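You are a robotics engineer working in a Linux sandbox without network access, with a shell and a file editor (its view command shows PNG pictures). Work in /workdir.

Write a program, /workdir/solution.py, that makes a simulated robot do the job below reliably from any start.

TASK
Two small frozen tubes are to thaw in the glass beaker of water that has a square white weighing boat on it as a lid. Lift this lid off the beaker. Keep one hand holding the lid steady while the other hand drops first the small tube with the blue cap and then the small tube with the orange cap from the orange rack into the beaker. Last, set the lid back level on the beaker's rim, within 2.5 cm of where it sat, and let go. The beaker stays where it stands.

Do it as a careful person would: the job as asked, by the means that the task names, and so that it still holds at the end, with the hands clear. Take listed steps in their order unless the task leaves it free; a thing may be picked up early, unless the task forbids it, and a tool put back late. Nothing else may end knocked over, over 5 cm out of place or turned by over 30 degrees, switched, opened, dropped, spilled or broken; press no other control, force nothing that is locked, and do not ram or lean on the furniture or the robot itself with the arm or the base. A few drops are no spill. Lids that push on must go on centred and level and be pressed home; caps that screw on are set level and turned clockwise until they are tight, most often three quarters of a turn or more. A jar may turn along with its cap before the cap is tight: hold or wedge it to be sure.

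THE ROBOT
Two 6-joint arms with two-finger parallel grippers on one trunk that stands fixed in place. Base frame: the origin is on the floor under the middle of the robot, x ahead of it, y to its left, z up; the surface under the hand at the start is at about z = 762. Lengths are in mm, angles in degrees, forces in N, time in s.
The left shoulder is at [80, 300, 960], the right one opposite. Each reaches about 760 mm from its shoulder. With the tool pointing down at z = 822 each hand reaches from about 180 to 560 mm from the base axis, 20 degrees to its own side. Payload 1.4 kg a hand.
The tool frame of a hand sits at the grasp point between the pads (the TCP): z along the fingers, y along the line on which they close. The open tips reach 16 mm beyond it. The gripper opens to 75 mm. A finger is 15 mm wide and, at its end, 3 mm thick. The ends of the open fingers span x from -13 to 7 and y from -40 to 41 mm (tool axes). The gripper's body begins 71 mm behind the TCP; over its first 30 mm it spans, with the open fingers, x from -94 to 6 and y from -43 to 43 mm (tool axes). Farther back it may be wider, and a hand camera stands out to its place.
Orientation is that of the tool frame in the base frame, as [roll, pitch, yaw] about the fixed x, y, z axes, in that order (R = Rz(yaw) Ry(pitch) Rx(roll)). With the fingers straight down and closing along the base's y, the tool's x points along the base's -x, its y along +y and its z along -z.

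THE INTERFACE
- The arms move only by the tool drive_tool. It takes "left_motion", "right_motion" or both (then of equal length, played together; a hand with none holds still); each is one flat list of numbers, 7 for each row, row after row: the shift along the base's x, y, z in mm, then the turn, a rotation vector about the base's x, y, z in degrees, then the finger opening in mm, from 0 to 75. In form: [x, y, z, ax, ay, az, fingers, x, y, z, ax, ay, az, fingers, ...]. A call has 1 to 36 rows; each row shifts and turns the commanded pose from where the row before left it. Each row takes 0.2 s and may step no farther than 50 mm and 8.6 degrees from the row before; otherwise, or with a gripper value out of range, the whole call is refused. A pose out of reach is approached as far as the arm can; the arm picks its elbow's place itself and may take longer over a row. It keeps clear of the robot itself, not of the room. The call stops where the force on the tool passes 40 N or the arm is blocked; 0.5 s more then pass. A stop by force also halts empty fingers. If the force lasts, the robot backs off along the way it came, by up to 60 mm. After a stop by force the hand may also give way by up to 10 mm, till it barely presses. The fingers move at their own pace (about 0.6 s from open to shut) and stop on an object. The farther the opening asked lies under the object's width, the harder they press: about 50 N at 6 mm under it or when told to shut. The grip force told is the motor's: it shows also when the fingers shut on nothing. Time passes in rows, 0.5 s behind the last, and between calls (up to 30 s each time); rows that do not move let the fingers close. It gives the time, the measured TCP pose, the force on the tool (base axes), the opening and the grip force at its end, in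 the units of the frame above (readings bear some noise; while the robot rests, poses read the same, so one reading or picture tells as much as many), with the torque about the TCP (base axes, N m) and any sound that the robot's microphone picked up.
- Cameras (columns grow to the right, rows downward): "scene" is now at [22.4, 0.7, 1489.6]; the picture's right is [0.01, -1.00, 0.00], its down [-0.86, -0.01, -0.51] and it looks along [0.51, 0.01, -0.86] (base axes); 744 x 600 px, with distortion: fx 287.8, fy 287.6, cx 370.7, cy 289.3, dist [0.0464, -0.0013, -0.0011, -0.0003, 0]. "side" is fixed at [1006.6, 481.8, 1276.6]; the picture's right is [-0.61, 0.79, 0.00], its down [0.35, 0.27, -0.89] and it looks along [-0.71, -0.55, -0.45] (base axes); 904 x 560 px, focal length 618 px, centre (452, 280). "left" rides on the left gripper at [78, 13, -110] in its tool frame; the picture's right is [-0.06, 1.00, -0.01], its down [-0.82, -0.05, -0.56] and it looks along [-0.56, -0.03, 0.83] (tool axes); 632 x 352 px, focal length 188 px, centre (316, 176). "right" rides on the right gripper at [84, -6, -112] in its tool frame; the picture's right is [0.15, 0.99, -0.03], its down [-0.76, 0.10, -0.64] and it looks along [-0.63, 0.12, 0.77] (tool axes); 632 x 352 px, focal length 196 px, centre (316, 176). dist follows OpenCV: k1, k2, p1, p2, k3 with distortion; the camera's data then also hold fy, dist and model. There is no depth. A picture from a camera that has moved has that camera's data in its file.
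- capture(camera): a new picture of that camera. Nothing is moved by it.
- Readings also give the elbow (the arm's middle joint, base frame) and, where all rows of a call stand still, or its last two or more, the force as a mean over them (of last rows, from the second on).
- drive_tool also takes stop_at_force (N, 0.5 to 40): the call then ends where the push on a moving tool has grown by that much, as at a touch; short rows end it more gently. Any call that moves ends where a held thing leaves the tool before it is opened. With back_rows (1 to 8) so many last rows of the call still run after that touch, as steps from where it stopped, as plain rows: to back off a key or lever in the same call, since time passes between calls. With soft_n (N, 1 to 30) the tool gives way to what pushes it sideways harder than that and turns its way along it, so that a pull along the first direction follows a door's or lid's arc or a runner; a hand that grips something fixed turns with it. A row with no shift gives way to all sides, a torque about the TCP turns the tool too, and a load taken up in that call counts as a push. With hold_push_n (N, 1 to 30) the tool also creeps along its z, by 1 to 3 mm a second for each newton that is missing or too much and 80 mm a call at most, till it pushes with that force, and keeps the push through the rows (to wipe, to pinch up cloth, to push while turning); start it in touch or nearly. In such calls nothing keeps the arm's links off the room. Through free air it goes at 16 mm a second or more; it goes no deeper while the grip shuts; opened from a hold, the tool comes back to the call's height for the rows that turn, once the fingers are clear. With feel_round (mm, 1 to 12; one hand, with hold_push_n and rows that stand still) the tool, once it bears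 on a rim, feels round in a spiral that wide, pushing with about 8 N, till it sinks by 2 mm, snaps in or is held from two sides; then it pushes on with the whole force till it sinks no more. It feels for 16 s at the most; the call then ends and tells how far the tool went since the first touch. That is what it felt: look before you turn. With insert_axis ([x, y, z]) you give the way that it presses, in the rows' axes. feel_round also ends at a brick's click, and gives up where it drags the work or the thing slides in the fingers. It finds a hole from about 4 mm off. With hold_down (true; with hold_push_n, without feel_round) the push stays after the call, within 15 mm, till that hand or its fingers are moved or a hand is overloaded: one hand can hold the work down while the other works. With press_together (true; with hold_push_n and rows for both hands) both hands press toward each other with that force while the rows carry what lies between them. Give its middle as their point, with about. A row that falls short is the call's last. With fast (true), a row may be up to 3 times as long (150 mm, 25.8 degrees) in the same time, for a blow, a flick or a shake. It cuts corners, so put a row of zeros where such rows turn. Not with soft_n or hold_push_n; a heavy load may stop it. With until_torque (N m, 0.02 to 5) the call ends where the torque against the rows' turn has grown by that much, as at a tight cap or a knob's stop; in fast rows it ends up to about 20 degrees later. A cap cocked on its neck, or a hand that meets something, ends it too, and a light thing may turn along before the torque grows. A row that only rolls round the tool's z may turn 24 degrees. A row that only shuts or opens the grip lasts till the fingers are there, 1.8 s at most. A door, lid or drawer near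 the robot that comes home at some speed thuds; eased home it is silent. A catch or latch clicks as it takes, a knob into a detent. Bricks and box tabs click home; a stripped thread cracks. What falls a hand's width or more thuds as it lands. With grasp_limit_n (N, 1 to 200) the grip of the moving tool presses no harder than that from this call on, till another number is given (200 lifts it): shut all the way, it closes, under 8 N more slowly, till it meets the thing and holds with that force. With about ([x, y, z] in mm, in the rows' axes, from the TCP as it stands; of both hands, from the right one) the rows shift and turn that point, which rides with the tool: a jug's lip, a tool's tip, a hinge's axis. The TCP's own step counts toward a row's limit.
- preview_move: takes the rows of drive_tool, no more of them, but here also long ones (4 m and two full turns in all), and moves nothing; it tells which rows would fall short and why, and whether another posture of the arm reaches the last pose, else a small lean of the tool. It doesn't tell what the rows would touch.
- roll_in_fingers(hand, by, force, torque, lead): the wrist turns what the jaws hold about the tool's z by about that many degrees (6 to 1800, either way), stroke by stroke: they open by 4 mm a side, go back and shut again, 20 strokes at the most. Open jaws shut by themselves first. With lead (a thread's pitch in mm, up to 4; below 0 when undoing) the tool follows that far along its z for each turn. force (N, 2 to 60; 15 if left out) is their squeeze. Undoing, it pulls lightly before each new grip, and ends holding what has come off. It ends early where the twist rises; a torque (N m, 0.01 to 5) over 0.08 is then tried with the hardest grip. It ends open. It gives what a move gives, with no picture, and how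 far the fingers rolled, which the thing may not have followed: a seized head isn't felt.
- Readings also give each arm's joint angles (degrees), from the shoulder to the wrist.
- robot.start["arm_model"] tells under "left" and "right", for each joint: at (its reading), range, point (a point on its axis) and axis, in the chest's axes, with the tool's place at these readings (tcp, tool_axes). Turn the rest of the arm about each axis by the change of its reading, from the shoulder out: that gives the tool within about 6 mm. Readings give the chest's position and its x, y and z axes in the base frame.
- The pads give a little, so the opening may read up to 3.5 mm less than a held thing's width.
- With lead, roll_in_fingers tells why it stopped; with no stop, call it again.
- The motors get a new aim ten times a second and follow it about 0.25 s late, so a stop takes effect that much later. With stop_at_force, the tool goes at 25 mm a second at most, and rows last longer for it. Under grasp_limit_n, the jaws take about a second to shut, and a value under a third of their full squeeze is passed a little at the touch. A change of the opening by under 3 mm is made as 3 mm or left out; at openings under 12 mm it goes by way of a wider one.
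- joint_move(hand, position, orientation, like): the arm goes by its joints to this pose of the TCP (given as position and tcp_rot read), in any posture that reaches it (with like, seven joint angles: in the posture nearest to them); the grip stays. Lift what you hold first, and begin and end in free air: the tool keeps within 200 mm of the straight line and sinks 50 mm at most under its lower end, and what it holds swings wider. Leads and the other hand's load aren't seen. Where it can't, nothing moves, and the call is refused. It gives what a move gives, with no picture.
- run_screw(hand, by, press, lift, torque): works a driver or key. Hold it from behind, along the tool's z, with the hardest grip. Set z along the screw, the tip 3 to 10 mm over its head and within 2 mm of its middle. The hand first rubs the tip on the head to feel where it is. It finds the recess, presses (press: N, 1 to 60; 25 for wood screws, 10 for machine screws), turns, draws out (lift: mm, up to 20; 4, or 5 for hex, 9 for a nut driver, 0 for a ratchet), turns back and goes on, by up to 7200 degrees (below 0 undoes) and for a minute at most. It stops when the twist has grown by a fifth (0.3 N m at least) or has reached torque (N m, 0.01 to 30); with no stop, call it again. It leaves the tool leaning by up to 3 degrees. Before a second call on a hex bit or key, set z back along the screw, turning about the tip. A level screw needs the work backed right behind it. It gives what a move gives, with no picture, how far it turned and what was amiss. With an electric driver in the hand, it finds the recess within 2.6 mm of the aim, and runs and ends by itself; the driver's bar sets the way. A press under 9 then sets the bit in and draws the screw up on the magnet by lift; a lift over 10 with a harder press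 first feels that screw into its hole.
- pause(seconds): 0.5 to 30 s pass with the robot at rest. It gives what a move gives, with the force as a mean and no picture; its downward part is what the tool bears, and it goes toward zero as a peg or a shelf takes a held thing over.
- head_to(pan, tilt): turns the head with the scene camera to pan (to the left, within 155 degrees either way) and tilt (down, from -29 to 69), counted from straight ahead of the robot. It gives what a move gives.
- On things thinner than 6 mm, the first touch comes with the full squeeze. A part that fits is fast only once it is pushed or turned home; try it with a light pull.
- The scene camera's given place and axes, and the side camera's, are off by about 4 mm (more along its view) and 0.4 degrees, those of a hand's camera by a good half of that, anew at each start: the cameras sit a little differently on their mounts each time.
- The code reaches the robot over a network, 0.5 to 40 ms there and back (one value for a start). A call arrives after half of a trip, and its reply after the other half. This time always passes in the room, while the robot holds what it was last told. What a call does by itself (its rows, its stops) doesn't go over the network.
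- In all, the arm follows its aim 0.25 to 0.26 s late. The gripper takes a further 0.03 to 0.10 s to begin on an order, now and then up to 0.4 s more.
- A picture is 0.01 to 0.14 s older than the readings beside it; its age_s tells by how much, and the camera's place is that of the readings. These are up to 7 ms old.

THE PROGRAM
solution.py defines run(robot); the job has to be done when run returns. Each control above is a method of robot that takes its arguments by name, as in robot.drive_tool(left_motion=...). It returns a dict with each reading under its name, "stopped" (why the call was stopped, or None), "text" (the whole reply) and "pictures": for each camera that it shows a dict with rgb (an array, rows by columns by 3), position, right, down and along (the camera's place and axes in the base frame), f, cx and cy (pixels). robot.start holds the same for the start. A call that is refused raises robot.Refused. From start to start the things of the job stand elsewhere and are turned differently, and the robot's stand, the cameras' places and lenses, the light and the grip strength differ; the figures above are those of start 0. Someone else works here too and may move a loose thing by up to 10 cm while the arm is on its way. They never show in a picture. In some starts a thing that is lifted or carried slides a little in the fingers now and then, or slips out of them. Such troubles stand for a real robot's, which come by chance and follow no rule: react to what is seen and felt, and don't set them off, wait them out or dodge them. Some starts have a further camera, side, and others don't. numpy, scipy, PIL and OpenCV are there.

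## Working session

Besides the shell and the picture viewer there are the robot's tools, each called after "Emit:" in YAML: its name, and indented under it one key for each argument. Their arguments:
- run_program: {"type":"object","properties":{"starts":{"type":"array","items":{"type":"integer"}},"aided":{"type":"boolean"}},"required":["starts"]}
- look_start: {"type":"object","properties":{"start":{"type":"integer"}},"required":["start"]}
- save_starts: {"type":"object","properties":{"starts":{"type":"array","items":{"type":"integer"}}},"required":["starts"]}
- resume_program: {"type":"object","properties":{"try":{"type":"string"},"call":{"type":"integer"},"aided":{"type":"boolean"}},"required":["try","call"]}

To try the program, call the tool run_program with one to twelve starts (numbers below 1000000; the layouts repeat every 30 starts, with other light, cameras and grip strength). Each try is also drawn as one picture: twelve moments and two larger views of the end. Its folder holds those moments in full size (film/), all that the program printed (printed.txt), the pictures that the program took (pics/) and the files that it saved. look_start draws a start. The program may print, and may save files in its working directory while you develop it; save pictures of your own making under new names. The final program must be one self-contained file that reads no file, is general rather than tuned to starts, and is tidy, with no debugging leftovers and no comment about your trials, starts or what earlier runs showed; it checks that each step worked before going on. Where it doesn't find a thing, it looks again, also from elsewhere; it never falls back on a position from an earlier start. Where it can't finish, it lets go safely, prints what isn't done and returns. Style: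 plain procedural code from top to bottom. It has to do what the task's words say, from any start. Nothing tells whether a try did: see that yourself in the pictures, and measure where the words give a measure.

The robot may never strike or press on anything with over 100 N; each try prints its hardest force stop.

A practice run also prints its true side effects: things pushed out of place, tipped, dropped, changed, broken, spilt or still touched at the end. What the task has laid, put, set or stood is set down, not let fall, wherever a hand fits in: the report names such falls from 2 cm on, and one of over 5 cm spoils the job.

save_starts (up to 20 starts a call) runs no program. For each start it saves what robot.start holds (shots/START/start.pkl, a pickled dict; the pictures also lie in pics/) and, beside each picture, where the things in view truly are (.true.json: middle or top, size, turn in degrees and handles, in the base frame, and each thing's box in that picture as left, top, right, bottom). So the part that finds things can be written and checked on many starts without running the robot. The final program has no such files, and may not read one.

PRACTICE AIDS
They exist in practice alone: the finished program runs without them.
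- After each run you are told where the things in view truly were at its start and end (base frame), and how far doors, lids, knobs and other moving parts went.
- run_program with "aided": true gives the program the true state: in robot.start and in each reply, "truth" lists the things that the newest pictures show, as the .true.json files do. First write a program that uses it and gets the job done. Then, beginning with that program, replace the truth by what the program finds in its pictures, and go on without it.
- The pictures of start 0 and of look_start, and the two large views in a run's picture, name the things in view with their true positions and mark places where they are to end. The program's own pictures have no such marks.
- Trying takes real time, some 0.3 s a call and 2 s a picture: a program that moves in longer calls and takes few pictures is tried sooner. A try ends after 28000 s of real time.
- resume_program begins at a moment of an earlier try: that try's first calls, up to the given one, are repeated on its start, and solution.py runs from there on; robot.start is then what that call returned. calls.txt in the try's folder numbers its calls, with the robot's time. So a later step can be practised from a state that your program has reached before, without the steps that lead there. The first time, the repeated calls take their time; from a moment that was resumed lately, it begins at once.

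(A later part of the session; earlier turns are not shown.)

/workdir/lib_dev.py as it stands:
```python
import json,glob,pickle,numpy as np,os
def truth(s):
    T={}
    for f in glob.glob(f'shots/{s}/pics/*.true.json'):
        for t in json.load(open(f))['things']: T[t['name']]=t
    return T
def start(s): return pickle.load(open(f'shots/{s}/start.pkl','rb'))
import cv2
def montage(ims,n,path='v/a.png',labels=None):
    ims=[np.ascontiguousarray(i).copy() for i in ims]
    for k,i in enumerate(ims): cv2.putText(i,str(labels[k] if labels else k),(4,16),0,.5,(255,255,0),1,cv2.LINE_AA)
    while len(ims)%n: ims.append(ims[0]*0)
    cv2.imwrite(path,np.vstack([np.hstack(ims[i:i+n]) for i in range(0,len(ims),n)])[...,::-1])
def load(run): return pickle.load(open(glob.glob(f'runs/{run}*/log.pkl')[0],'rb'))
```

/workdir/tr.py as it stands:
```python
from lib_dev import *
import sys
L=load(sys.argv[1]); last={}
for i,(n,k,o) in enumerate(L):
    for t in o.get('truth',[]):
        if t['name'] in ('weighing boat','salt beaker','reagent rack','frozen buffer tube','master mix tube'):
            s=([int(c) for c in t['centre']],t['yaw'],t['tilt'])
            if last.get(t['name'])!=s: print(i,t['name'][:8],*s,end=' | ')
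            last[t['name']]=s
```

```bash
cd /workdir && cat src/c_motion.py src/d_job.py src/z_dev.py build.sh
```

```text
# ---------------------------------------------------------------- the arms

def read_pose(reading, hand):
    return (np.array(reading[hand + "_position"], float),
            Rotation.from_euler("xyz", reading[hand + "_tcp_rot"], degrees=True).as_matrix())


def make_arm(start, hand):
    """The arm's model, and what is learnt about it on the way."""
    model, chest = start["arm_model"][hand], np.array(start["chest position"])
    pose = read_pose(start, hand)
    friction = np.array([0.2, 0.75, 0.5, 0.45, 0.3, 0.3])
    picture = start["pictures"][hand]
    return {"name": hand, "at": np.array(model["at"])[JOINTS], "range": np.array(model["range"])[JOINTS],
            "points": np.array(model["point"])[JOINTS] + chest, "axes": unit(np.array(model["axis"])[JOINTS]),
            "tool": (np.array(model["tcp"]) + chest, turn(turn_of(np.array(model["tool_axes"]).T))),
            "camera": ((picture["position"] - pose[0]) @ pose[1],
                       np.array([picture["right"], picture["down"], picture["along"]]) @ pose[1]),
            "field": np.array([picture["cx"], picture["cy"]]) / picture["f"],
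            "aim": pose,                               # the commanded pose
            "lead": np.array([-friction, friction]),   # how far a joint's command must lead, each way
            "opening": 75.0, "squeeze": 200.0,
            "twist": np.zeros(3), "twist_cov": 9.0 * np.eye(3),   # true against read turn of the tool
            "offset": np.zeros(3)}                     # a place by this hand's camera less that by the head's


def forward(arm, joints):
    """The tool's pose, and the joints' places and axes."""
    frame, points, axes = (np.zeros(3), np.eye(3)), [], []
    for point, axis, angle in zip(arm["points"], arm["axes"], joints - arm["at"]):
        points.append(placed(frame, point))
        axes.append(frame[1] @ axis)
        rotation = turn(axis * angle)
        frame = placed(frame, point - rotation @ point), frame[1] @ rotation
    return (placed(frame, arm["tool"][0]), frame[1] @ arm["tool"][1]), np.array(points), np.array(axes)


def solve(arm, pose, joints):
    """Joint angles that come nearest to the pose, and by how much they miss it."""
    wanted = pose[1] @ turn(-arm["twist"])
    for _ in range(30):
        (position, rotation), points, axes = forward(arm, joints)
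        miss = np.r_[pose[0] - position, 200 * np.radians(turn_of(wanted @ rotation.T))]
        if np.linalg.norm(miss) < 0.05:
            break
        slopes = np.hstack([np.cross(axes, position - points), 200 * axes])
        step = np.degrees(np.linalg.solve(slopes @ slopes.T + 25 * np.eye(6), slopes @ miss))
        joints = np.clip(joints + step * min(1, 20 / np.abs(step).max()), *(arm["range"] + [2, -2]).T)
    return joints, np.linalg.norm(miss)


def room_in_joints(arm, pose):
    """Degrees left to the nearest joint limit or to a stretched elbow; below 0 out of reach."""
    joints, miss = solve(arm, pose, np.array([0.0, 35, 80, 25, 90, 0]))
    if miss > 0.5:
        return -1.0
    return min((joints - arm["range"][:, 0] - [0, 0, 15, 0, 0, 0]).min(), (arm["range"][:, 1] - joints).min())


def hand_pose(rig, arm):
    position, rotation = read_pose(rig["reading"], arm["name"])
    return position, rotation @ turn(arm["twist"])


def hand_joints(rig, arm):
    return np.array(rig["reading"][arm["name"] + "_joint angles"])[JOINTS]


def drive(rig, arm, aims):
    """Commands these poses, one a row. Tells why it was stopped, if it was."""
    rows = []
    for aim in aims:
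        shift, spin = aim[0] - arm["aim"][0], turn_of(aim[1] @ arm["aim"][1].T)
        count = int(max(np.linalg.norm(shift) / 48, np.linalg.norm(spin) / 8.3)) + 1
        rows += [[*shift / count, *spin / count, arm["opening"]]] * count
        arm["aim"] = aim
    for first in range(0, len(rows), 36):
        motion = {arm["name"] + "_motion": np.ravel(rows[first:first + 36]).tolist()}
        rig["reading"] = rig["robot"].drive_tool(grasp_limit_n=arm["squeeze"], **motion)
        if rig["reading"]["stopped"]:
            arm["aim"] = read_pose(rig["reading"], arm["name"])
            return rig["reading"]["stopped"]
    return None


def move(rig, arm, poses, step=25.0):
    """Goes straight from pose to pose by step a row, leading each joint by its friction."""
    corners = [hand_pose(rig, arm)] + list(poses)
    legs = [(b[0] - a[0], turn_of(b[1] @ a[1].T)) for a, b in zip(corners, corners[1:])]
    marks = np.cumsum([0] + [max(np.linalg.norm(shift), 5 * np.linalg.norm(spin), 0.01) for shift, spin in legs])
    count = int(marks[-1] / step) + 3
    pace = np.minimum(np.minimum(np.arange(count) + 1, count - np.arange(count)), 3)
    joints, push, aims = hand_joints(rig, arm), np.zeros(6), []
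    middle, half = arm["lead"].mean(axis=0), (arm["lead"][1] - arm["lead"][0]) / 2
    for along in np.interp(np.cumsum(pace) / pace.sum() * marks[-1], marks, np.arange(len(marks))):
        k = min(int(along), len(legs) - 1)
        pose = corners[k][0] + (along - k) * legs[k][0], turn((along - k) * legs[k][1]) @ corners[k][1]
        following = solve(arm, pose, joints)[0]
        push, joints = np.clip(push + (following - joints) / 0.25, -1, 1), following
        aims.append(forward(arm, joints + middle + push * half)[0])
    stopped = drive(rig, arm, aims + aims[-1:] + [forward(arm, joints + middle)[0]])
    if not stopped:
        short = np.clip(joints - hand_joints(rig, arm), -1, 1)
        arm["lead"] = np.clip(arm["lead"] + 0.4 * short * [push < -0.99, push > 0.99], [[-2.5], [0]], [[0], [2.5]])
    return stopped


def settle(rig, arm, pose, within=2.0, step=8.0):
    """Goes to the pose and corrects until the readings agree with it."""
    for _ in range(6):
        stopped = move(rig, arm, [pose], step)
        if stopped or np.linalg.norm(hand_pose(rig, arm)[0] - pose[0]) < within:
            return stopped
        within += 0.3
    return None


def set_fingers(rig, arm, opening, squeeze=200.0):
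    arm["opening"], arm["squeeze"] = opening, squeeze
    drive(rig, arm, [arm["aim"]] * 3)


def finger_gap(rig, arm):
    return rig["reading"][arm["name"] + "_width"]


# ---------------------------------------------------------------- looking

def head_view(rig):
    return make_view(rig["robot"].capture(camera="scene")["pictures"]["scene"])


def hand_view(rig, arm):
    view = make_view(rig["robot"].capture(camera=arm["name"])["pictures"][arm["name"]])
    view["tool"] = read_pose(rig["reading"], arm["name"])
    for part in gripper_parts(finger_gap(rig, arm)):
        view["hidden"] |= hull_mask(view, placed(view["tool"], part))
    view["hidden"] = cv2.dilate(view["hidden"], np.ones((5, 5)))
    return twisted(view, arm["twist"])


def measure(rig, arm, thing, expected, radius):
    """Measures a standing thing with the hand's camera. Gives its pose, or None, and the view."""
    view = hand_view(rig, arm)
    twist_cov = arm["twist_cov"] + 0.1 * np.eye(3)
    if radius:
        fit = search(view, thing, expected[0], radius, twist_cov)
    else:
        fit = fit_thing(view, thing["shade"](view["rgb"]), thing, expected, (2.5, 2.5, 2.5, 0.5, 0.5, 1), twist_cov)
    if not fit or fit["score"] < thing["enough"]:
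        return None, view
    arm["twist"], arm["twist_cov"] = arm["twist"] + fit["twist"], fit["twist_cov"]
    turned = heading_of((fit["pose"][1] @ expected[1].T)[:, 0])
    turned = (turned + thing["period"] / 2) % thing["period"] - thing["period"] / 2
    return (fit["pose"][0], yaw(turned) @ expected[1]), twisted(view, fit["twist"])


def survey(rig, thing, height):
    for pan, tilt in ((0, 54), (20, 50), (-20, 50)):
        if rig["head"] != (pan, tilt):
            rig["reading"], rig["head"] = rig["robot"].head_to(pan=pan, tilt=tilt), (pan, tilt)
        rig["overview"] = head_view(rig)
        fit = search(rig["overview"], thing, np.array([540, 0, BENCH_Z + height]), 480, np.eye(3), 0.1)
        if fit:
            return fit["pose"][0], yaw(heading_of(fit["pose"][1][:, 0]))
    return None


def tube_points(cap, axis, low, high, radius):
    ring = circle(12) @ np.linalg.svd(axis[None])[2][[1, 2, 0]] * radius
    return np.vstack([cap + ring + axis * low, cap + ring + axis * high])


def read_rack(view, rack):
    """The caps that stand in the rack, as (place, colour)."""
    caps, covered = [], view["hidden"].copy()
    for cap in sorted(placed(rack, RACK_SLOTS + CAP_OVER_RACK * UP), key=lambda p: np.linalg.norm(p - view["position"])):
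        top = hull_mask(view, tube_points(cap, UP, -4.5, 4.5, CAP_RADIUS))
        body = view["rgb"][hull_mask(view, tube_points(cap, UP, -19, -6, 4.0)) > (covered | top)]
        core = view["rgb"][hull_mask(view, tube_points(cap, UP, -3, 3, 4.5)) > covered]
        if len(body) > 3 and len(core) > 3 and np.mean(body.min(axis=1) > 0.55 * body.max(axis=1)) > 0.6:
            caps.append((cap, np.median(core, axis=0)))
            covered |= hull_mask(view, tube_points(cap, UP, -CAP_OVER_RACK, 5.5, CAP_RADIUS + 1))
    return caps


# ---------------------------------------------------------------- planning

def hand_points(arm, opening):
    """Points on the hand's surface, in the tool frame."""
    parts = gripper_parts(opening)
    between = [part[:4] * share + part[4:] * (1 - share) for part in parts for share in (0.25, 0.5, 0.75)]
    camera = arm["camera"][0] + np.array(list(itertools.product((-14, 14), repeat=3)))
    wrist = [circle(8) * radius + [x, 0, z] for x, z, radius in ((-44, -135, 35), (-65, -180, 55), (-50, -240, 50))]
    return np.vstack(parts + between + [camera] + wrist)


def clearance(points, beaker, rack, lid_on):
    """The least distance of these points from the bench, the beaker and the filled rack."""
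    out, up = np.linalg.norm(flat(points - beaker), axis=1), points[:, 2] - beaker[2]
    if lid_on:
        gaps = np.hypot(np.maximum(out - 52, 0), np.maximum(up - LID_DEPTH, 0))
    else:
        gaps = np.hypot(out - BEAKER_RADIUS + 1, np.maximum(up, 0))
    least = min(gaps.min(), up.min() + BEAKER_HEIGHT)
    if rack is not None:
        beyond = np.abs((points - rack[0]) @ rack[1]) - [RACK_HALF[0], RACK_HALF[1], CAP_OVER_RACK + 5]
        least = min(least, np.linalg.norm(np.maximum(beyond, 0), axis=1).min())
    return least


def outward_from(arm, place):
    return unit(flat(place - arm["points"][0]))


def reach_pose(arm, place, least_pitch):
    """The tool at this place, pitched no farther forward than the reach demands."""
    poses = [(place, tool_turn(heading_of(outward_from(arm, place)), pitch)) for pitch in np.arange(least_pitch, 90, 2.5)]
    return next((pose for pose in poses if room_in_joints(arm, pose) > 10), poses[-1])


def viewing_pose(arm, target, depth, height):
    """A pose this high over the target from which the hand's camera sees it down to this depth."""
    outward = outward_from(arm, target)
    for back in range(40, 260, 15):
        pose = reach_pose(arm, target - back * outward + height * UP, 15)
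        local = arm["camera"][1] @ ((target - 45 * outward - depth * UP - pose[0]) @ pose[1] - arm["camera"][0])
        if np.all(np.abs(local[:2]) < 0.72 * arm["field"] * local[2]):
            break
    return pose


def park(rig, arm):
    """Draws the hand up and back, out of the head camera's and the other hand's way."""
    heading = np.copysign(12, arm["points"][0][1])
    goal = flat(arm["points"][0]) + yaw(heading) @ [240, 0, BENCH_Z + 250], tool_turn(heading, 15)
    travel(rig, arm, goal)


def travel(rig, arm, goal):
    now = hand_pose(rig, arm)
    rise = np.clip(min(goal[0][2], BENCH_Z + 170) - now[0][2], 0, None)
    return move(rig, arm, [shifted(now, rise * (UP - 0.3 * outward_from(arm, now[0]))), goal])


def plan_lid_grasp(arm, lid):
    """The pose that pinches the middle of one sloping wall, and the way down that wall."""
    lean, options = np.radians(LID_SLOPE + 1), []
    for quarter, side, pitch in itertools.product(range(4), (1, -1), range(0, 71, 7)):
        outward = lid[1] @ yaw(90 * quarter)[:, 0]
        along, down = side * np.cross(lid[1][:, 2], outward), -np.sin(lean) * outward - np.cos(lean) * lid[1][:, 2]
        if along @ outward_from(arm, lid[0]) < -0.3:
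            continue
        sin, cos = np.sin(np.radians(pitch)), np.cos(np.radians(pitch))
        x, z = sin * down - cos * along, cos * down + sin * along
        place = lid[0] + (LID_HALF - 1.5) * outward + (14 - 5 * sin - 16 * cos) * down - 6 * sin * along
        pose = place, np.column_stack([x, np.cross(z, x), z])
        room = min(room_in_joints(arm, pose), room_in_joints(arm, shifted(pose, -35 * down)))
        if room > 3:
            cost = 2 * max(20 - room, 0) + abs(pitch - 7) + 15 * outward[1] - 15 * along @ outward_from(arm, lid[0])
            options.append((cost, pose, down))
    return min(options, key=lambda option: option[0])[1:] if options else None


def relative(frame, pose):
    return (pose[0] - frame[0]) @ frame[1], frame[1].T @ pose[1]


def composed(frame, pose):
    return placed(frame, pose[0]), frame[1] @ pose[1]


def close_in(rig, arm, thing, pose, grasp, way):
    """Steers the open hand along way to the grasp, keeping the thing in sight."""
    grasp, way = relative(pose, grasp), way @ pose[1]
    for back, within in ((45, 6), (22, 4), (0, 2.0)):
        if settle(rig, arm, composed(pose, shifted(grasp, -back * way)), within, 20 if back > 30 else 7):
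            return None
        seen, _ = measure(rig, arm, thing, pose, 0)
        pose = seen or pose
    if np.linalg.norm(hand_pose(rig, arm)[0] - composed(pose, grasp)[0]) > 2.5:
        settle(rig, arm, composed(pose, grasp))
    return pose


def plan_tube_grasp(arm, cap, least_pitch):
    rotation = reach_pose(arm, cap + 40 * UP, least_pitch)[1]
    return cap - rotation @ [-1, 0, 5], rotation


def plan_drop(arm, beaker, rack, tube):
    heading = heading_of(outward_from(arm, beaker))
    for pitch in np.arange(25, 92, 2.5):
        rotation = tool_turn(heading, pitch)
        if (rotation @ tube[1])[:, 2] @ outward_from(arm, beaker) > 0.05:
            continue
        place = beaker - flat(rotation @ placed(tube, -20 * UP))
        for height in range(-10, 60, 2):
            pose = place + height * UP, rotation
            if clearance(placed(pose, hand_points(arm, 20)), beaker, rack, False) > 10:
                break
        if min(room_in_joints(arm, pose), room_in_joints(arm, (place + 70 * UP, rotation))) > 4:
            break
    return pose


def run(robot):
    rig = {"robot": robot, "reading": robot.start, "head": None}
    holder, dropper = make_arm(robot.start, LID_HAND), make_arm(robot.start, TUBE_HAND)
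    park(rig, holder)
    park(rig, dropper)
    lid0 = survey(rig, LID, BEAKER_HEIGHT + LID_DEPTH)
    rack0 = survey(rig, RACK, 2 * RACK_HALF[2])
    travel(rig, holder, viewing_pose(holder, lid0[0], 0, 65))
    lid, _ = measure(rig, holder, LID, lid0, 60)
    grasp, down = plan_lid_grasp(holder, lid)
    holder["opening"] = 36.0
    lid = close_in(rig, holder, LID, lid, grasp, down)
    rig["robot"].capture(camera="side")
    set_fingers(rig, holder, 0.0, 15.0)
    taken = hand_pose(rig, holder)
    hand_view(rig, holder)
    rig["robot"].capture(camera="side")
    move(rig, holder, [shifted(taken, 30 * UP)], 8)
    hand_view(rig, holder)
    rig["robot"].capture(camera="side")
    swing = yaw(-np.degrees(170 / np.linalg.norm(flat(taken[0] - holder["points"][0]))))
    move(rig, holder, [(holder["points"][0] + swing @ (taken[0] + 30 * UP - holder["points"][0]), swing @ taken[1])], 15)
    head_view(rig)
    for colour in (blueness, orangeness):
        travel(rig, dropper, viewing_pose(dropper, rack0[0] + dropper["offset"], 26, 100))
        rack, view = measure(rig, dropper, RACK, shifted(rack0, dropper["offset"]), 60)
        dropper["offset"] = rack[0] - rack0[0]
        caps = read_rack(view, rack)
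        cap = max(caps, key=lambda entry: colour(entry[1]))[0]
        dropper["opening"] = 36.0
        now = close_in(rig, dropper, RACK, rack, plan_tube_grasp(dropper, cap, 35), unit(0.4 * outward_from(dropper, cap) - UP))
        cap = placed(now, (cap - rack[0]) @ rack[1])
        set_fingers(rig, dropper, 0.0, 15.0)
        at = hand_pose(rig, dropper)
        tube = relative(at, (cap, np.eye(3)))
        hand_view(rig, dropper)
        move(rig, dropper, [shifted(at, 35 * UP), shifted(at, 75 * UP - 15 * outward_from(dropper, cap))], 8)
        hand_view(rig, dropper)
        beaker = lid0[0] - LID_DEPTH * UP + dropper["offset"]
        travel(rig, dropper, viewing_pose(dropper, beaker, 90, 75))
        seen, _ = measure(rig, dropper, BEAKER, (beaker, np.eye(3)), 30)
        drop = plan_drop(dropper, beaker, rack, tube)
        over = np.r_[drop[0][:2], beaker[2] + 70], drop[1]
        settle(rig, dropper, over, 5, 20)
        settle(rig, dropper, drop, 4)
        hand_view(rig, dropper)
        rig["robot"].capture(camera="side")
        set_fingers(rig, dropper, 22.0)
        move(rig, dropper, [over, viewing_pose(dropper, beaker, 90, 75)], 15)
        set_fingers(rig, dropper, 75.0)
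        hand_view(rig, dropper)
    park(rig, dropper)
    head_view(rig)
    settle(rig, holder, shifted(taken, 30 * UP), 4, 15)
    hand_view(rig, holder)
    settle(rig, holder, taken)
    hand_view(rig, holder)
    set_fingers(rig, holder, 36.0)
    move(rig, holder, [shifted(taken, -45 * down)], 8)
    measure(rig, holder, LID, lid, 30)
    park(rig, holder)


import pickle as _pickle, traceback as _tb
np.set_printoptions(precision=1,suppress=True,linewidth=220)
class _Log:
    def __init__(s,r): s.r=r; s.start=r.start; s.Refused=r.Refused; s.L=[('start',{},r.start)]
    def __getattr__(s,n):
        def f(**k):
            if k.get('camera')=='side' and 'side' not in s.start['pictures']: return None
            o=getattr(s.r,n)(**k); s.L.append((n,k,o))
            odd=[l for l in o['text'].split('\n') if not l.startswith(('t:','left_','right_','chest','head pan','taken','left joints','right joints'))]
            if odd or o.get('stopped'): _say('  !!',o.get('stopped'),odd,[k for k in o if 'sound' in k or 'heard' in k])
            return o
        return f
_G={}
def _say(*a):
    print(f"[{len(_G['r'].L)-1}]",*a,file=_G['f'],flush=True)
def _wrap(name,after):
    fn=globals().get(name)
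    if fn is None: return
    def w(*a,**k):
        r=fn(*a,**k); after(r,*a,**k); return r
    globals()[name]=w
def _tn(t): return [k for k,v in globals().items() if v is t and k.isupper()][:1]
def _a_move(r,rig,arm,poses,*a,**k):
    n=arm['name']; _say('move',n,rig['reading']['t'],'to',poses[-1][0],'err',hand_pose(rig,arm)[0]-poses[-1][0],'q',hand_joints(rig,arm),'w',finger_gap(rig,arm),'F',rig['reading'][n+'_wrist_force'],r or '')
def _a_fit(r,view,shade,thing,guess,*a,**k):
    if r:
        v=twisted(view,r['twist']); r['uv']=project(v,placed(r['pose'],outline_in(v,thing['fine'],r['pose'])[0]))
        _G['fits'].append((len(_G['r'].L)-1,_tn(thing),r['score'],r['uv'],r['pose']))
        if view['tool'] is not None: _say('   fit',_tn(thing),round(r['score'],2),r['pose'][0],'d',r['pose'][0]-guess[0],'rot',turn_of(r['pose'][1]@guess[1].T),'tw',r['twist'])
_wrap('move',_a_move); _wrap('fit_thing',_a_fit)
_wrap('measure',lambda r,rig,arm,thing,*a,**k:_say('measure',arm['name'],_tn(thing),r[0] and (r[0][0],round(heading_of(r[0][1][:,0]),1)),'twist',arm['twist']))
_wrap('survey',lambda r,rig,thing,*a,**k:_say('survey',_tn(thing),r and (r[0],round(heading_of(r[1][:,0]),1))))
_wrap('set_fingers',lambda r,rig,arm,*a,**k:_say('fingers',arm['name'],a,finger_gap(rig,arm),rig['reading'][arm['name']+'_gripper_force']))
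_wrap('read_rack',lambda r,view,rack,*a:_say('caps',[(np.round((c-rack[0])@rack[1])[:2].astype(int).tolist(),np.round(k*100).astype(int).tolist()) for c,k in r]))
_run=run
def run(robot):
    _G.update(r=_Log(robot),f=open('dev.txt','w'),fits=[])
    try: _run(_G['r'])
    except Exception: _say(_tb.format_exc()); print(_tb.format_exc()[-400:])
    _pickle.dump(_G['r'].L,open('log.pkl','wb')); _pickle.dump(_G['fits'],open('fits.pkl','wb'))
#!/bin/bash
cd /workdir
cat src/[a-y]_*.py > clean.py
if [ "$1" = final ]; then cp clean.py solution.py; else cat clean.py src/z_dev.py $2 > solution.py; fi
python3 -c "import ast;ast.parse(open('solution.py').read())"
```

```bash
cd /workdir && ls runs/005_start3*; sed -E 's/ +/ /g; s/ q \[[^]]*\]//' runs/005_start3*/dev.txt | cut -c1-200 | head -120; python3 tr.py 005_start3 | head -40
```

```text
calls.txt
dev.txt
film
film.png
fits.pkl
log.pkl
pics
printed.txt
solution.py
[1] move right 3.0 to [ 294.8 -349.9 1012. ] err [ 0.1 1. -1. ] w 75.1 F [-0.3, 0.3, -0.5] 
[2] move left 5.9 to [ 294.8 349.9 1012. ] err [-1.7 -0.3 0.3] w 75.1 F [0.4, 0.1, 0.1] 
[4] survey ['LID'] (array([ 602.3, -125.5, 872. ]), np.float64(-1.7))
[5] survey ['RACK'] (array([693.3, 27.2, 788. ]), np.float64(99.8))
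[6] move right 12.2 to [ 564.3 -137.7 937. ] err [ 0.6 -0.5 2.3] w 75.1 F [2.8, 0.1, 0.8] 
[7] fit ['LID'] 0.94 [ 604.5 -126. 884.3] d [-30.9 -12.6 12.3] rot [ 0. -0.1 3.7] tw [ 0.8 3.7 -0.2]
[7] fit ['LID'] 0.93 [ 604.6 -126.6 884.3] d [-0.8 -7.1 12.3] rot [ 0. -0.1 25.3] tw [1. 3.7 0.6]
[7] fit ['LID'] 0.31 [ 567.5 -124.4 885.5] d [-7.8 -1.9 13.5] rot [ 0. -0. -0.8] tw [ 0.8 2.1 -0.4]
[7] fit ['LID'] 0.26 [625.5 -93.7 873.6] d [ -6.8 -10.3 1.6] rot [0. 0. 0.3] tw [ 0.5 0.3 -0.3]
[7] measure right ['LID'] (array([ 604.5, -126. , 884.3]), np.float64(-3.8)) twist [ 0.8 3.7 -0.2]
[8] move right 15.7 to [ 598.6 -182.9 928.2] err [-0.3 0.6 -4.8] w 35.9 F [11.2, 0.3, 1.2] 
[9] fit ['LID'] 0.98 [ 602.5 -128.7 884.7] d [-1.9 -2.7 0.4] rot [0.3 0.1 0.2] tw [ 1. -0.5 1.1]
[9] measure right ['LID'] (array([ 602.5, -128.7, 884.7]), np.float64(-3.5)) twist [1.7 3.2 0.9]
[10] move right 17.9 to [ 597.4 -176.7 907.4] err [-0.4 0.3 -1.3] w 35.9 F [-8.0, -1.9, -1.9] 
[11] fit ['LID'] 0.94 [ 601.2 -126.3 883.9] d [-1.3 2.4 -0.8] rot [0.1 0.1 0.1] tw [ 0.2 -0.2 0.1]
[11] measure right ['LID'] (array([ 601.2, -126.3, 883.9]), np.float64(-3.5)) twist [1.9 3. 1. ]
[12] move right 20.1 to [ 596.7 -165.7 886.4] err [ 0.4 -0.7 1.9] w 35.9 F [3.5, -0.5, 0.4] 
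[13] move right 21.6 to [ 596.7 -165.7 886.4] err [-1. -0.3 -0.2] w 35.9 F [-5.6, -1.7, -1.5] 
[14] fit ['LID'] 0.84 [ 601.1 -126.6 884.1] d [-0.2 -0.3 0.3] rot [ 0.1 0. -0.1] tw [ 0.1 -0. -0.1]
[14] measure right ['LID'] (array([ 601.1, -126.6, 884.1]), np.float64(-3.5)) twist [2. 3. 0.9]
[16] fingers right (0.0, 15.0) 2.2 13.0
[19] move right 26.8 to [ 597.1 -165.9 918.5] err [-0.4 0.1 0.2] w 2.2 F [-6.8, -0.8, -1.4] 
[22] move right 30.6 to [ 612.5 -334.5 918.5] err [0.2 0.3 2.9] w 2.2 F [-10.8, 1.8, -3.4] 
[24] move left 36.1 to [642.8 49. 888. ] err [0.4 0.6 2.3] w 75.1 F [3.5, -0.9, 0.9] 
[25] fit ['RACK'] 0.31 [720.8 -39.4 780.2] d [21.6 -9.6 -7.8] rot [ -0. 0. -15.4] tw [-0.1 -1.4 -0.4]
[25] fit ['RACK'] 0.79 [685.6 16.9 800.2] d [-10.7 4.7 12.2] rot [-0.1 0. 3.5] tw [-1.6 1.8 1.6]
[25] fit ['RACK'] 0.35 [643.3 43.9 799.6] d [-29. 13.7 11.6] rot [ -0.1 -0.1 -10.4] tw [-1.5 1.7 0.8]
[25] fit ['RACK'] 0.19 [665.3 -0.4 792.3] d [-1. -0.6 4.3] rot [-0. -0. 4.2] tw [-0.9 1.6 1. ]
[25] measure left ['RACK'] (array([685.6, 16.9, 800.2]), np.float64(101.0)) twist [-1.6 1.8 1.6]
[25] caps [([60, 24], [69, 68, 67]), ([12, 24], [9, 30, 56]), ([60, -24], [59, 30, 42]), ([-36, 24], [87, 43, 16]), ([12, -24], [36, 32, 32]), ([-36, -24], [14, 6, 3])]
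[26] move left 38.1 to [640.7 32.9 866.8] err [-1. -0.1 -4.5] w 35.9 F [2.1, -0.2, 0.5] 
[27] fit ['RACK'] 0.77 [684.1 16.9 800.9] d [-1.5 -0. 0.6] rot [-0. -0. 0.1] tw [-0.1 0. -0. ]
[27] measure left ['RACK'] (array([684.1, 16.9, 800.9]), np.float64(101.1)) twist [-1.7 1.8 1.6]
[28] move left 40.1 to [646.9 29.2 846.1] err [1.2 0.3 1.1] w 35.9 F [1.7, -0.4, 1.1] 
[29] fit ['RACK'] 0.75 [683.9 17.3 800.9] d [-0.1 0.4 0. ] rot [-0. -0. 0.] tw [0. 0. 0.]
[29] measure left ['RACK'] (array([683.9, 17.3, 800.9]), np.float64(101.1)) twist [-1.7 1.8 1.6]
[30] move left 42.4 to [654.2 26.2 825.7] err [ 0.4 -0.1 1.6] w 35.9 F [-0.7, 1.0, 0.3] 
[31] fit ['RACK'] 0.71 [683.6 16.7 800.9] d [-0.3 -0.6 0.1] rot [ 0. -0. 0.] tw [-0. 0. -0.]
[31] measure left ['RACK'] (array([683.6, 16.7, 800.9]), np.float64(101.1)) twist [-1.7 1.8 1.6]
[32] fingers left (0.0, 15.0) 11.5 20.5
[34] move left 48.5 to [640.5 32.2 902.1] err [-1.1 0.5 -5.9] w 11.5 F [-2.7, 1.4, -0.8] 
[36] move left 51.8 to [528.8 -82.1 939.2] err [ 0.4 0.5 -7.1] w 11.5 F [3.5, -2.9, -0.4] 
[37] fit ['BEAKER'] 0.69 [ 595.1 -132.4 866.1] d [-2.6 3.3 1.8] rot [-0. -0.1 5. ] tw [ 0. 0.1 -0. ]
[37] fit ['BEAKER'] 0.41 [ 577.8 -115.5 861.7] d [ 4.2 2.3 -2.5] rot [-0. 0. 8.2] tw [-0. -0. 0.]
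[37] measure left ['BEAKER'] (array([ 595.1, -132.4, 866.1]), np.float64(0.0)) twist [-1.7 1.9 1.6]
[38] move left 54.0 to [ 589.3 -130.9 934.2] err [ -0.8 0.8 -10.1] w 11.5 F [0.9, 0.2, -1.2] 
[39] move left 55.6 to [ 589.3 -130.9 934.2] err [-0.7 -0.9 -2.9] w 11.5 F [-0.1, -0.2, -4.0] 
[40] !! stopped in row 12 (left hand): the force on the tool passed its limit at 49 N (the readings are from after the stop); the commanded pose is now the measured one ['stops so far: 1, the hardest 
[40] move left 58.4 to [ 589.3 -130.9 872.2] err [-59.8 45.3 -42.6] w 11.5 F [-15.4, 12.3, -1.1] stopped in row 12 (left hand): the force on the tool passed its limit at 49 N (the readings are from af
[43] !! None ['stops so far: 1, the hardest at 49 N'] []
[43] fingers left (22.0,) 14.1 0.0
[44] !! None ['stops so far: 1, the hardest at 49 N'] []
[44] move left 68.8 to [528.8 -82.1 939.2] err [-13.4 9.8 -33.1] w 14.4 F [10.9, -9.0, 0.3] 
[45] !! None ['stops so far: 1, the hardest at 49 N'] []
[45] fingers left (75.0,) 15.5 0.0
[47] !! None ['stops so far: 1, the hardest at 49 N'] []
[47] move left 78.7 to [635.5 39.6 900.2] err [-14.4 7.4 -24.6] w 16.3 F [7.4, -3.9, -1.8] 
[48] fit ['RACK'] 0.5 [686.5 20.2 801.3] d [1. 0.3 1.1] rot [ 0.1 -0. 3.6] tw [ 0.1 0. -0. ]
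[48] measure left ['RACK'] (array([686.5, 20.2, 801.3]), np.float64(101.1)) twist [-1.6 1.9 1.6]
[48] caps [([60, 24], [51, 49, 48]), ([36, 24], [58, 54, 53]), ([60, 0], [50, 29, 13]), ([12, 24], [61, 53, 46]), ([36, 0], [68, 41, 23]), ([-12, 24], [65, 70, 70]), ([60, -24], [55, 24, 38]), ([36, -
[49] !! None ['stops so far: 1, the hardest at 49 N'] []
[49] move left 80.7 to [660.2 63.3 867.9] err [ -9.7 3.3 -11.7] w 26.6 F [7.0, -3.2, -1.2] 
[50] !! None ['stops so far: 1, the hardest at 49 N'] []
[50] move left 82.5 to [660.2 63.3 867.9] err [-11.8 3. -13.3] w 26.6 F [8.7, -3.7, 0.2] 
[51] !! None ['stops so far: 1, the hardest at 49 N'] []
[51] move left 84.0 to [660.2 63.3 867.9] err [-11.4 4.1 -14.9] w 26.6 F [-9.1, 3.0, -2.3] 
[52] !! None ['stops so far: 1, the hardest at 49 N'] []
[52] move left 85.5 to [660.2 63.3 867.9] err [-10.9 5.7 -14.1] w 26.6 F [2.9, -1.5, -2.2] 
[53] !! None ['stops so far: 1, the hardest at 49 N'] []
[53] move left 87.0 to [660.2 63.3 867.9] err [-10.9 4.5 -10.1] w 27.0 F [-2.5, 0.6, -1.4] 
[54] !! None ['stops so far: 1, the hardest at 49 N'] []
[54] move left 88.7 to [660.2 63.3 867.9] err [ -9.5 2.5 -13.4] w 27.4 F [-9.8, 3.6, -1.5] 
[55] fit ['RACK'] 0.19 [685.7 19.4 800.4] d [-0.9 -0.9 -0.9] rot [-0.1 -0. 0.1] tw [-0.1 0. 0.1]
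[55] measure left ['RACK'] None twist [-1.6 1.9 1.6]
[56] !! None ['stops so far: 1, the hardest at 49 N'] []
[56] move left 90.7 to [668.1 60.1 846.6] err [-1.1 0.5 1.9] w 27.8 F [6.1, -2.7, 1.7] 
[57] fit ['RACK'] 0.14 [686.7 19.4 800.6] d [ 0.2 -0.8 -0.7] rot [ 0.1 0.1 -0.3] tw [-0.1 -0.2 -0.2]
[57] measure left ['RACK'] None twist [-1.6 1.9 1.6]
[58] !! None ['stops so far: 1, the hardest at 49 N'] []
[58] move left 92.9 to [675.7 57.1 826.1] err [ 7.3 -1.8 21.3] w 27.8 F [0.5, -0.7, 2.2] 
[59] !! None ['stops so far: 1, the hardest at 49 N'] []
[59] move left 95.0 to [675.7 57.1 826.1] err [ 6.8 -1.6 21.1] w 27.8 F [-0.8, 0.5, 3.9] 
[60] !! None ['stops so far: 1, the hardest at 49 N'] []
[60] move left 97.1 to [675.7 57.1 826.1] err [10.7 -3.1 21. ] w 27.8 F [0.1, -0.9, 2.9] 
[61] !! None ['stops so far: 1, the hardest at 49 N'] []
[61] move left 99.2 to [675.7 57.1 826.1] err [10.3 -3.6 20.8] w 27.8 F [0.9, 0.5, 3.0] 
[62] !! None ['stops so far: 1, the hardest at 49 N'] []
[62] move left 101.4 to [675.7 57.1 826.1] err [10.4 -3.7 20.6] w 27.8 F [-1.2, 0.1, 3.7] 
[63] !! None ['stops so far: 1, the hardest at 49 N'] []
[63] move left 103.5 to [675.7 57.1 826.1] err [10.4 -2.8 20.4] w 27.8 F [-2.9, 0.9, 5.5] 
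[64] fit ['RACK'] 0.16 [687.3 20.1 803.8] d [ 0.7 -0.1 2.5] rot [-0. -0.1 0.2] tw [0.1 0.2 0.1]
[64] measure left ['RACK'] None twist [-1.6 1.9 1.6]
[65] !! None ['stops so far: 1, the hardest at 49 N'] []
[65] move left 105.5 to [675.7 57.1 826.1] err [10.1 -4.4 20.9] w 27.8 F [11.0, -5.1, 4.0] 
[66] !! None ['stops so far: 1, the hardest at 49 N'] []
[66] move left 107.4 to [675.7 57.1 826.1] err [10.7 -3.3 19.5] w 27.8 F [-13.4, 4.2, 4.4] 
[67] !! None ['stops so far: 1, the hardest at 49 N'] []
[67] move left 109.4 to [675.7 57.1 826.1] err [10.3 -3.3 19.6] w 28.1 F [-10.8, 3.6, 3.7] 
[68] !! None ['stops so far: 1, the hardest at 49 N'] []
[68] move left 111.3 to [675.7 57.1 826.1] err [10.4 -3.5 20. ] w 28.1 F [-3.3, 0.6, 4.3] 
[69] !! None ['stops so far: 1, the hardest at 49 N'] []
[69] move left 113.2 to [675.7 57.1 826.1] err [10.8 -3.1 19.6] w 28.1 F [-2.3, 1.3, 6.7] 
[70] !! None ['stops so far: 1, the hardest at 49 N'] []
[70] move left 115.2 to [675.7 57.1 826.1] err [ 9.8 -4.1 20.2] w 28.1 F [8.8, -3.8, 6.1] 
[71] !! None ['stops so far: 1, the hardest at 49 N'] []
[71] fingers left (0.0, 15.0) 0.0 0.0
[73] !! None ['stops so far: 1, the hardest at 49 N'] []
[73] move left 120.9 to [654.4 65.4 897.9] err [-16. 7. -17.6] w 0.0 F [-14.8, 5.0, -0.6] 
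[75] !! None ['stops so far: 1, the hardest at 49 N'] []
[75] move left 124.4 to [529.5 -79. 940.3] err [-13.4 8.1 -35.8] w 0.0 F [0.1, 0.3, -2.2] 
[76] measure left ['BEAKER'] None twist [-1.6 1.9 1.6]
[77] !! None ['stops so far: 1, the hardest at 49 N'] []
[77] move left 127.1 to [ 583.8 -123.1 935.3] err [-11.3 6.3 -32.1] w 0.0 F [1.5, 0.2, -2.2] 
[78] !! None ['stops so far: 1, the hardest at 49 N'] []
[78] move left 128.8 to [ 583.8 -123.1 935.3] err [-7.4 4.2 -4.1] w 0.0 F [6.1, -4.9, 1.7] 
[79] !! None ['stops so far: 1, the hardest at 49 N'] []
[79] move left 130.5 to [ 583.8 -123.1 935.3] err [ -8. 6.1 -25.2] w 0.0 F [8.7, -7.5, -0.4] 
[80] !! None ['stops so far: 1, the hardest at 49 N'] []
[80] move left 132.5 to [ 583.8 -123.1 935.3] err [-7.3 2.5 -2.5] w 0.0 F [6.7, -4.6, 2.6] 
[81] !! None ['stops so far: 1, the hardest at 49 N'] []
0 weighing [598, -131, 866] 178.0 0 | 0 frozen b [663, 28, 789] 40.0 0 | 0 salt bea [598, -131, 811] 178.0 0 | 0 master m [670, -19, 789] -50.0 0 | 6 reagent  [688, 20, 779] -81.0 0 | 16 weighing [600, -128, 867] 178.0 1 | 19 weighing [599, -128, 898] 178.0 1 | 22 weighing [628, -292, 896] 160.0 2 | 34 frozen b [647, 35, 859] 40.0 1 | 34 master m [669, -19, 789] -50.0 0 | 34 reagent  [687, 20, 779] -81.0 0 | 36 frozen b [534, -78, 893] 26.0 8 | 38 frozen b [602, -132, 902] 26.0 9 | 39 frozen b [598, -131, 890] 26.0 7 | 40 frozen b [535, -82, 800] 26.0 12 | 40 salt bea [545, -83, 817] -167.0 15 | 41 frozen b [536, -82, 800] 26.0 12 | 41 salt bea [546, -83, 817] -167.0 14 | 42 frozen b [539, -85, 801] 26.0 11 | 42 salt bea [547, -84, 816] -168.0 12 | 43 frozen b [543, -88, 781] 37.0 75 | 43 salt bea [545, -83, 817] -167.0 14 | 44 frozen b [524, -73, 847] 38.0 76 | 44 salt bea [527, -68, 883] -167.0 14 | 45 frozen b [523, -75, 848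] 37.0 75 | 45 salt bea [527, -69, 885] -168.0 14 | 47 frozen b [631, 41, 817] 49.0 72 | 47 salt bea [631, 48, 853] -153.0 17 | 49 frozen b [662, 58, 792] 35.0 67 | 49 salt bea [660, 64, 828] -148.0 22 | 49 master m [705, -9, 789] -65.0 0 | 49 reagent  [734, 25, 779] -97.0 0 | 50 frozen b [660, 59, 790] 35.0 67 | 50 salt bea [658, 64, 826] -148.0 22 | 50 master m [705, -10, 789] -66.0 0 | 50 reagent  [735, 24, 779] -98.0 0 | 51 frozen b [661, 61, 788] 35.0 67 | 51 salt bea [659, 66, 825] -148.0 22 | 51 master m [707, -10, 789] -67.0 0 | 51 reagent  [737, 23, 779] -98.0 0 | 52 frozen b [661, 61, 789] 35.0 67 | 52 salt bea [659, 66, 825] -147.0 22 | 52 reagent  [737, 23, 779] -99.0 0 | 53 frozen b [661, 60, 793] 35.0 67 | 53 salt bea [659, 66, 829] -148.0 21 | 54 frozen b [663, 59, 789] 35.0 67 | 54 salt bea [661, 65, 825] -147.0 22 | 54 reagent  [738, 23, 779] -99.0 0 | 56 frozen b [681, 53, 783] 33.0 65 | 56 salt bea [678, 58, 819] -147.0 24 | 56 master m [720, -13, 789] -76.0 0 | 56 reagent  [755, 15, 779] -107.0 0 | 58 frozen b [700, 45, 784] 30.0 61 | 58 salt bea [695, 52, 820] -146.0 27 | 58 master m [731, -17, 789] -81.0 0 | 58 reagent  [769, 8, 779] -113.0 0 | 59 frozen b [699, 46, 784] 30.0 62 | 59 salt bea [694, 52, 820] -146.0 27 | 60 frozen b [705, 44, 784] 29.0 60 | 60 salt bea [699, 50, 820] -146.0 28 | 60 master m [733, -17, 789] -83.0 0 | 60 reagent  [771, 6, 779] -114.0 0 | 61 salt bea [699, 51, 820] -146.0 28 | 62 salt bea [699, 50, 820] -146.0 28 | 63 salt bea [699, 50, 820] -146.0 29 | 65 salt bea [699, 50, 820] -146.0 28 | 66 frozen b [706, 44, 784] 29.0 60 | 66 salt bea [700, 50, 820] -146.0 28 | 67 salt bea [699, 51, 820] -146.0 28 | 68 salt bea [699, 50, 820] -146.0 28 | 69 salt bea [700, 50, 820] -146.0 28 | 70 salt bea [699, 51, 820] -146.0 29 | 71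 frozen b [705, 45, 787] 12.0 47 | 71 salt bea [691, 54, 819] -142.0 42 | 73 frozen b [698, 48, 790] 3.0 7 | 73 salt bea [668, 64, 804] -119.0 82 | 74 frozen b [698, 48, 790] 3.0 3 | 74 salt bea [668, 64, 801] -115.0 87 | 75 frozen b [655, 59, 775] -114.0 90 | 75 salt bea [671, 60, 799] -113.0 91 | 93 weighing [599, -128, 895] 177.0 2 | 95 weighing [597, -128, 860] 177.0 1 | 96 weighing [601, -127, 865] 177.0 2 | 98 weighing [598, -128, 776] 178.0 0 | 
```

```bash
cd /workdir && cat show.py tr.py lib_dev.py; grep -H '!!' runs/005*/dev.txt | cut -c1-260 | head -30
```

```text
from lib_dev import *
import sys
from clean import *
# usage: show.py run [calls...]
run=sys.argv[1]; L=load(run); F=pickle.load(open(glob.glob(f'runs/{run}*/fits.pkl')[0],'rb'))
want=[int(a) for a in sys.argv[2:]]; ims=[];lab=[]
lid=max([f for f in F if f[1]==['LID'] and f[0]==F[0][0]],key=lambda f:f[2])[4][0]
W,H=380,280
for i,(n,k,o) in enumerate(L):
    if n!='capture' or (want and i not in want): continue
    c=k['camera']; p=o['pictures'][c]; v=make_view(p)
    if c=='side': m=project(v,lid); K=1.3*np.linalg.norm(lid-v['position'])/p['f']
    elif c=='scene': m=project(v,lid+[0,60,-60]); K=.6*900/p['f']
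    else: m=np.array([310,105]); K=-1.35
    im=cv2.warpAffine(p['rgb'],np.array([[K,0,W/2-K*m[0]],[0,K,H/2-K*m[1]]]),(W,H),flags=cv2.INTER_CUBIC)
    for kind in set(str(f[1]) for f in F if f[0]==i):
        f=max([f for f in F if f[0]==i and str(f[1])==kind],key=lambda f:f[2])
        for u in (f[3]-m)*K+[W/2,H/2]: cv2.circle(im,(int(u[0]*8),int(u[1]*8)),5,(0,255,0),-1,cv2.LINE_AA,3)
    ims.append(im); lab.append(f'{i} {c}')
montage(ims,min(5,len(ims)),labels=lab)
from lib_dev import *
import sys
L=load(sys.argv[1]); last={}
for i,(n,k,o) in enumerate(L):
    for t in o.get('truth',[]):
        if t['name'] in ('weighing boat','salt beaker','reagent rack','frozen buffer tube','master mix tube'):
            s=([int(c) for c in t['centre']],t['yaw'],t['tilt'])
            if last.get(t['name'])!=s: print(i,t['name'][:8],*s,end=' | ')
            last[t['name']]=s
import json,glob,pickle,numpy as np,os
def truth(s):
    T={}
    for f in glob.glob(f'shots/{s}/pics/*.true.json'):
        for t in json.load(open(f))['things']: T[t['name']]=t
    return T
def start(s): return pickle.load(open(f'shots/{s}/start.pkl','rb'))
import cv2
def montage(ims,n,path='v/a.png',labels=None):
    ims=[np.ascontiguousarray(i).copy() for i in ims]
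    for k,i in enumerate(ims): cv2.putText(i,str(labels[k] if labels else k),(4,16),0,.5,(255,255,0),1,cv2.LINE_AA)
    while len(ims)%n: ims.append(ims[0]*0)
    cv2.imwrite(path,np.vstack([np.hstack(ims[i:i+n]) for i in range(0,len(ims),n)])[...,::-1])
def load(run): return pickle.load(open(glob.glob(f'runs/{run}*/log.pkl')[0],'rb'))
runs/005_start3/dev.txt:[40]   !! stopped in row 12 (left hand): the force on the tool passed its limit at 49 N (the readings are from after the stop); the commanded pose is now the measured one ['stops so far: 1, the hardest at 49 N', 'stopped in row 12 (left
runs/005_start3/dev.txt:[43]   !! None ['stops so far: 1, the hardest at 49 N'] []
runs/005_start3/dev.txt:[44]   !! None ['stops so far: 1, the hardest at 49 N'] []
runs/005_start3/dev.txt:[45]   !! None ['stops so far: 1, the hardest at 49 N'] []
runs/005_start3/dev.txt:[47]   !! None ['stops so far: 1, the hardest at 49 N'] []
runs/005_start3/dev.txt:[49]   !! None ['stops so far: 1, the hardest at 49 N'] []
runs/005_start3/dev.txt:[50]   !! None ['stops so far: 1, the hardest at 49 N'] []
runs/005_start3/dev.txt:[51]   !! None ['stops so far: 1, the hardest at 49 N'] []
runs/005_start3/dev.txt:[52]   !! None ['stops so far: 1, the hardest at 49 N'] []
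runs/005_start3/dev.txt:[53]   !! None ['stops so far: 1, the hardest at 49 N'] []
runs/005_start3/dev.txt:[54]   !! None ['stops so far: 1, the hardest at 49 N'] []
runs/005_start3/dev.txt:[56]   !! None ['stops so far: 1, the hardest at 49 N'] []
runs/005_start3/dev.txt:[58]   !! None ['stops so far: 1, the hardest at 49 N'] []
runs/005_start3/dev.txt:[59]   !! None ['stops so far: 1, the hardest at 49 N'] []
runs/005_start3/dev.txt:[60]   !! None ['stops so far: 1, the hardest at 49 N'] []
runs/005_start3/dev.txt:[61]   !! None ['stops so far: 1, the hardest at 49 N'] []
runs/005_start3/dev.txt:[62]   !! None ['stops so far: 1, the hardest at 49 N'] []
runs/005_start3/dev.txt:[63]   !! None ['stops so far: 1, the hardest at 49 N'] []
runs/005_start3/dev.txt:[65]   !! None ['stops so far: 1, the hardest at 49 N'] []
runs/005_start3/dev.txt:[66]   !! None ['stops so far: 1, the hardest at 49 N'] []
runs/005_start3/dev.txt:[67]   !! None ['stops so far: 1, the hardest at 49 N'] []
runs/005_start3/dev.txt:[68]   !! None ['stops so far: 1, the hardest at 49 N'] []
runs/005_start3/dev.txt:[69]   !! None ['stops so far: 1, the hardest at 49 N'] []
runs/005_start3/dev.txt:[70]   !! None ['stops so far: 1, the hardest at 49 N'] []
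runs/005_start3/dev.txt:[71]   !! None ['stops so far: 1, the hardest at 49 N'] []
runs/005_start3/dev.txt:[73]   !! None ['stops so far: 1, the hardest at 49 N'] []
runs/005_start3/dev.txt:[75]   !! None ['stops so far: 1, the hardest at 49 N'] []
runs/005_start3/dev.txt:[77]   !! None ['stops so far: 1, the hardest at 49 N'] []
runs/005_start3/dev.txt:[78]   !! None ['stops so far: 1, the hardest at 49 N'] []
runs/005_start3/dev.txt:[79]   !! None ['stops so far: 1, the hardest at 49 N'] []
```

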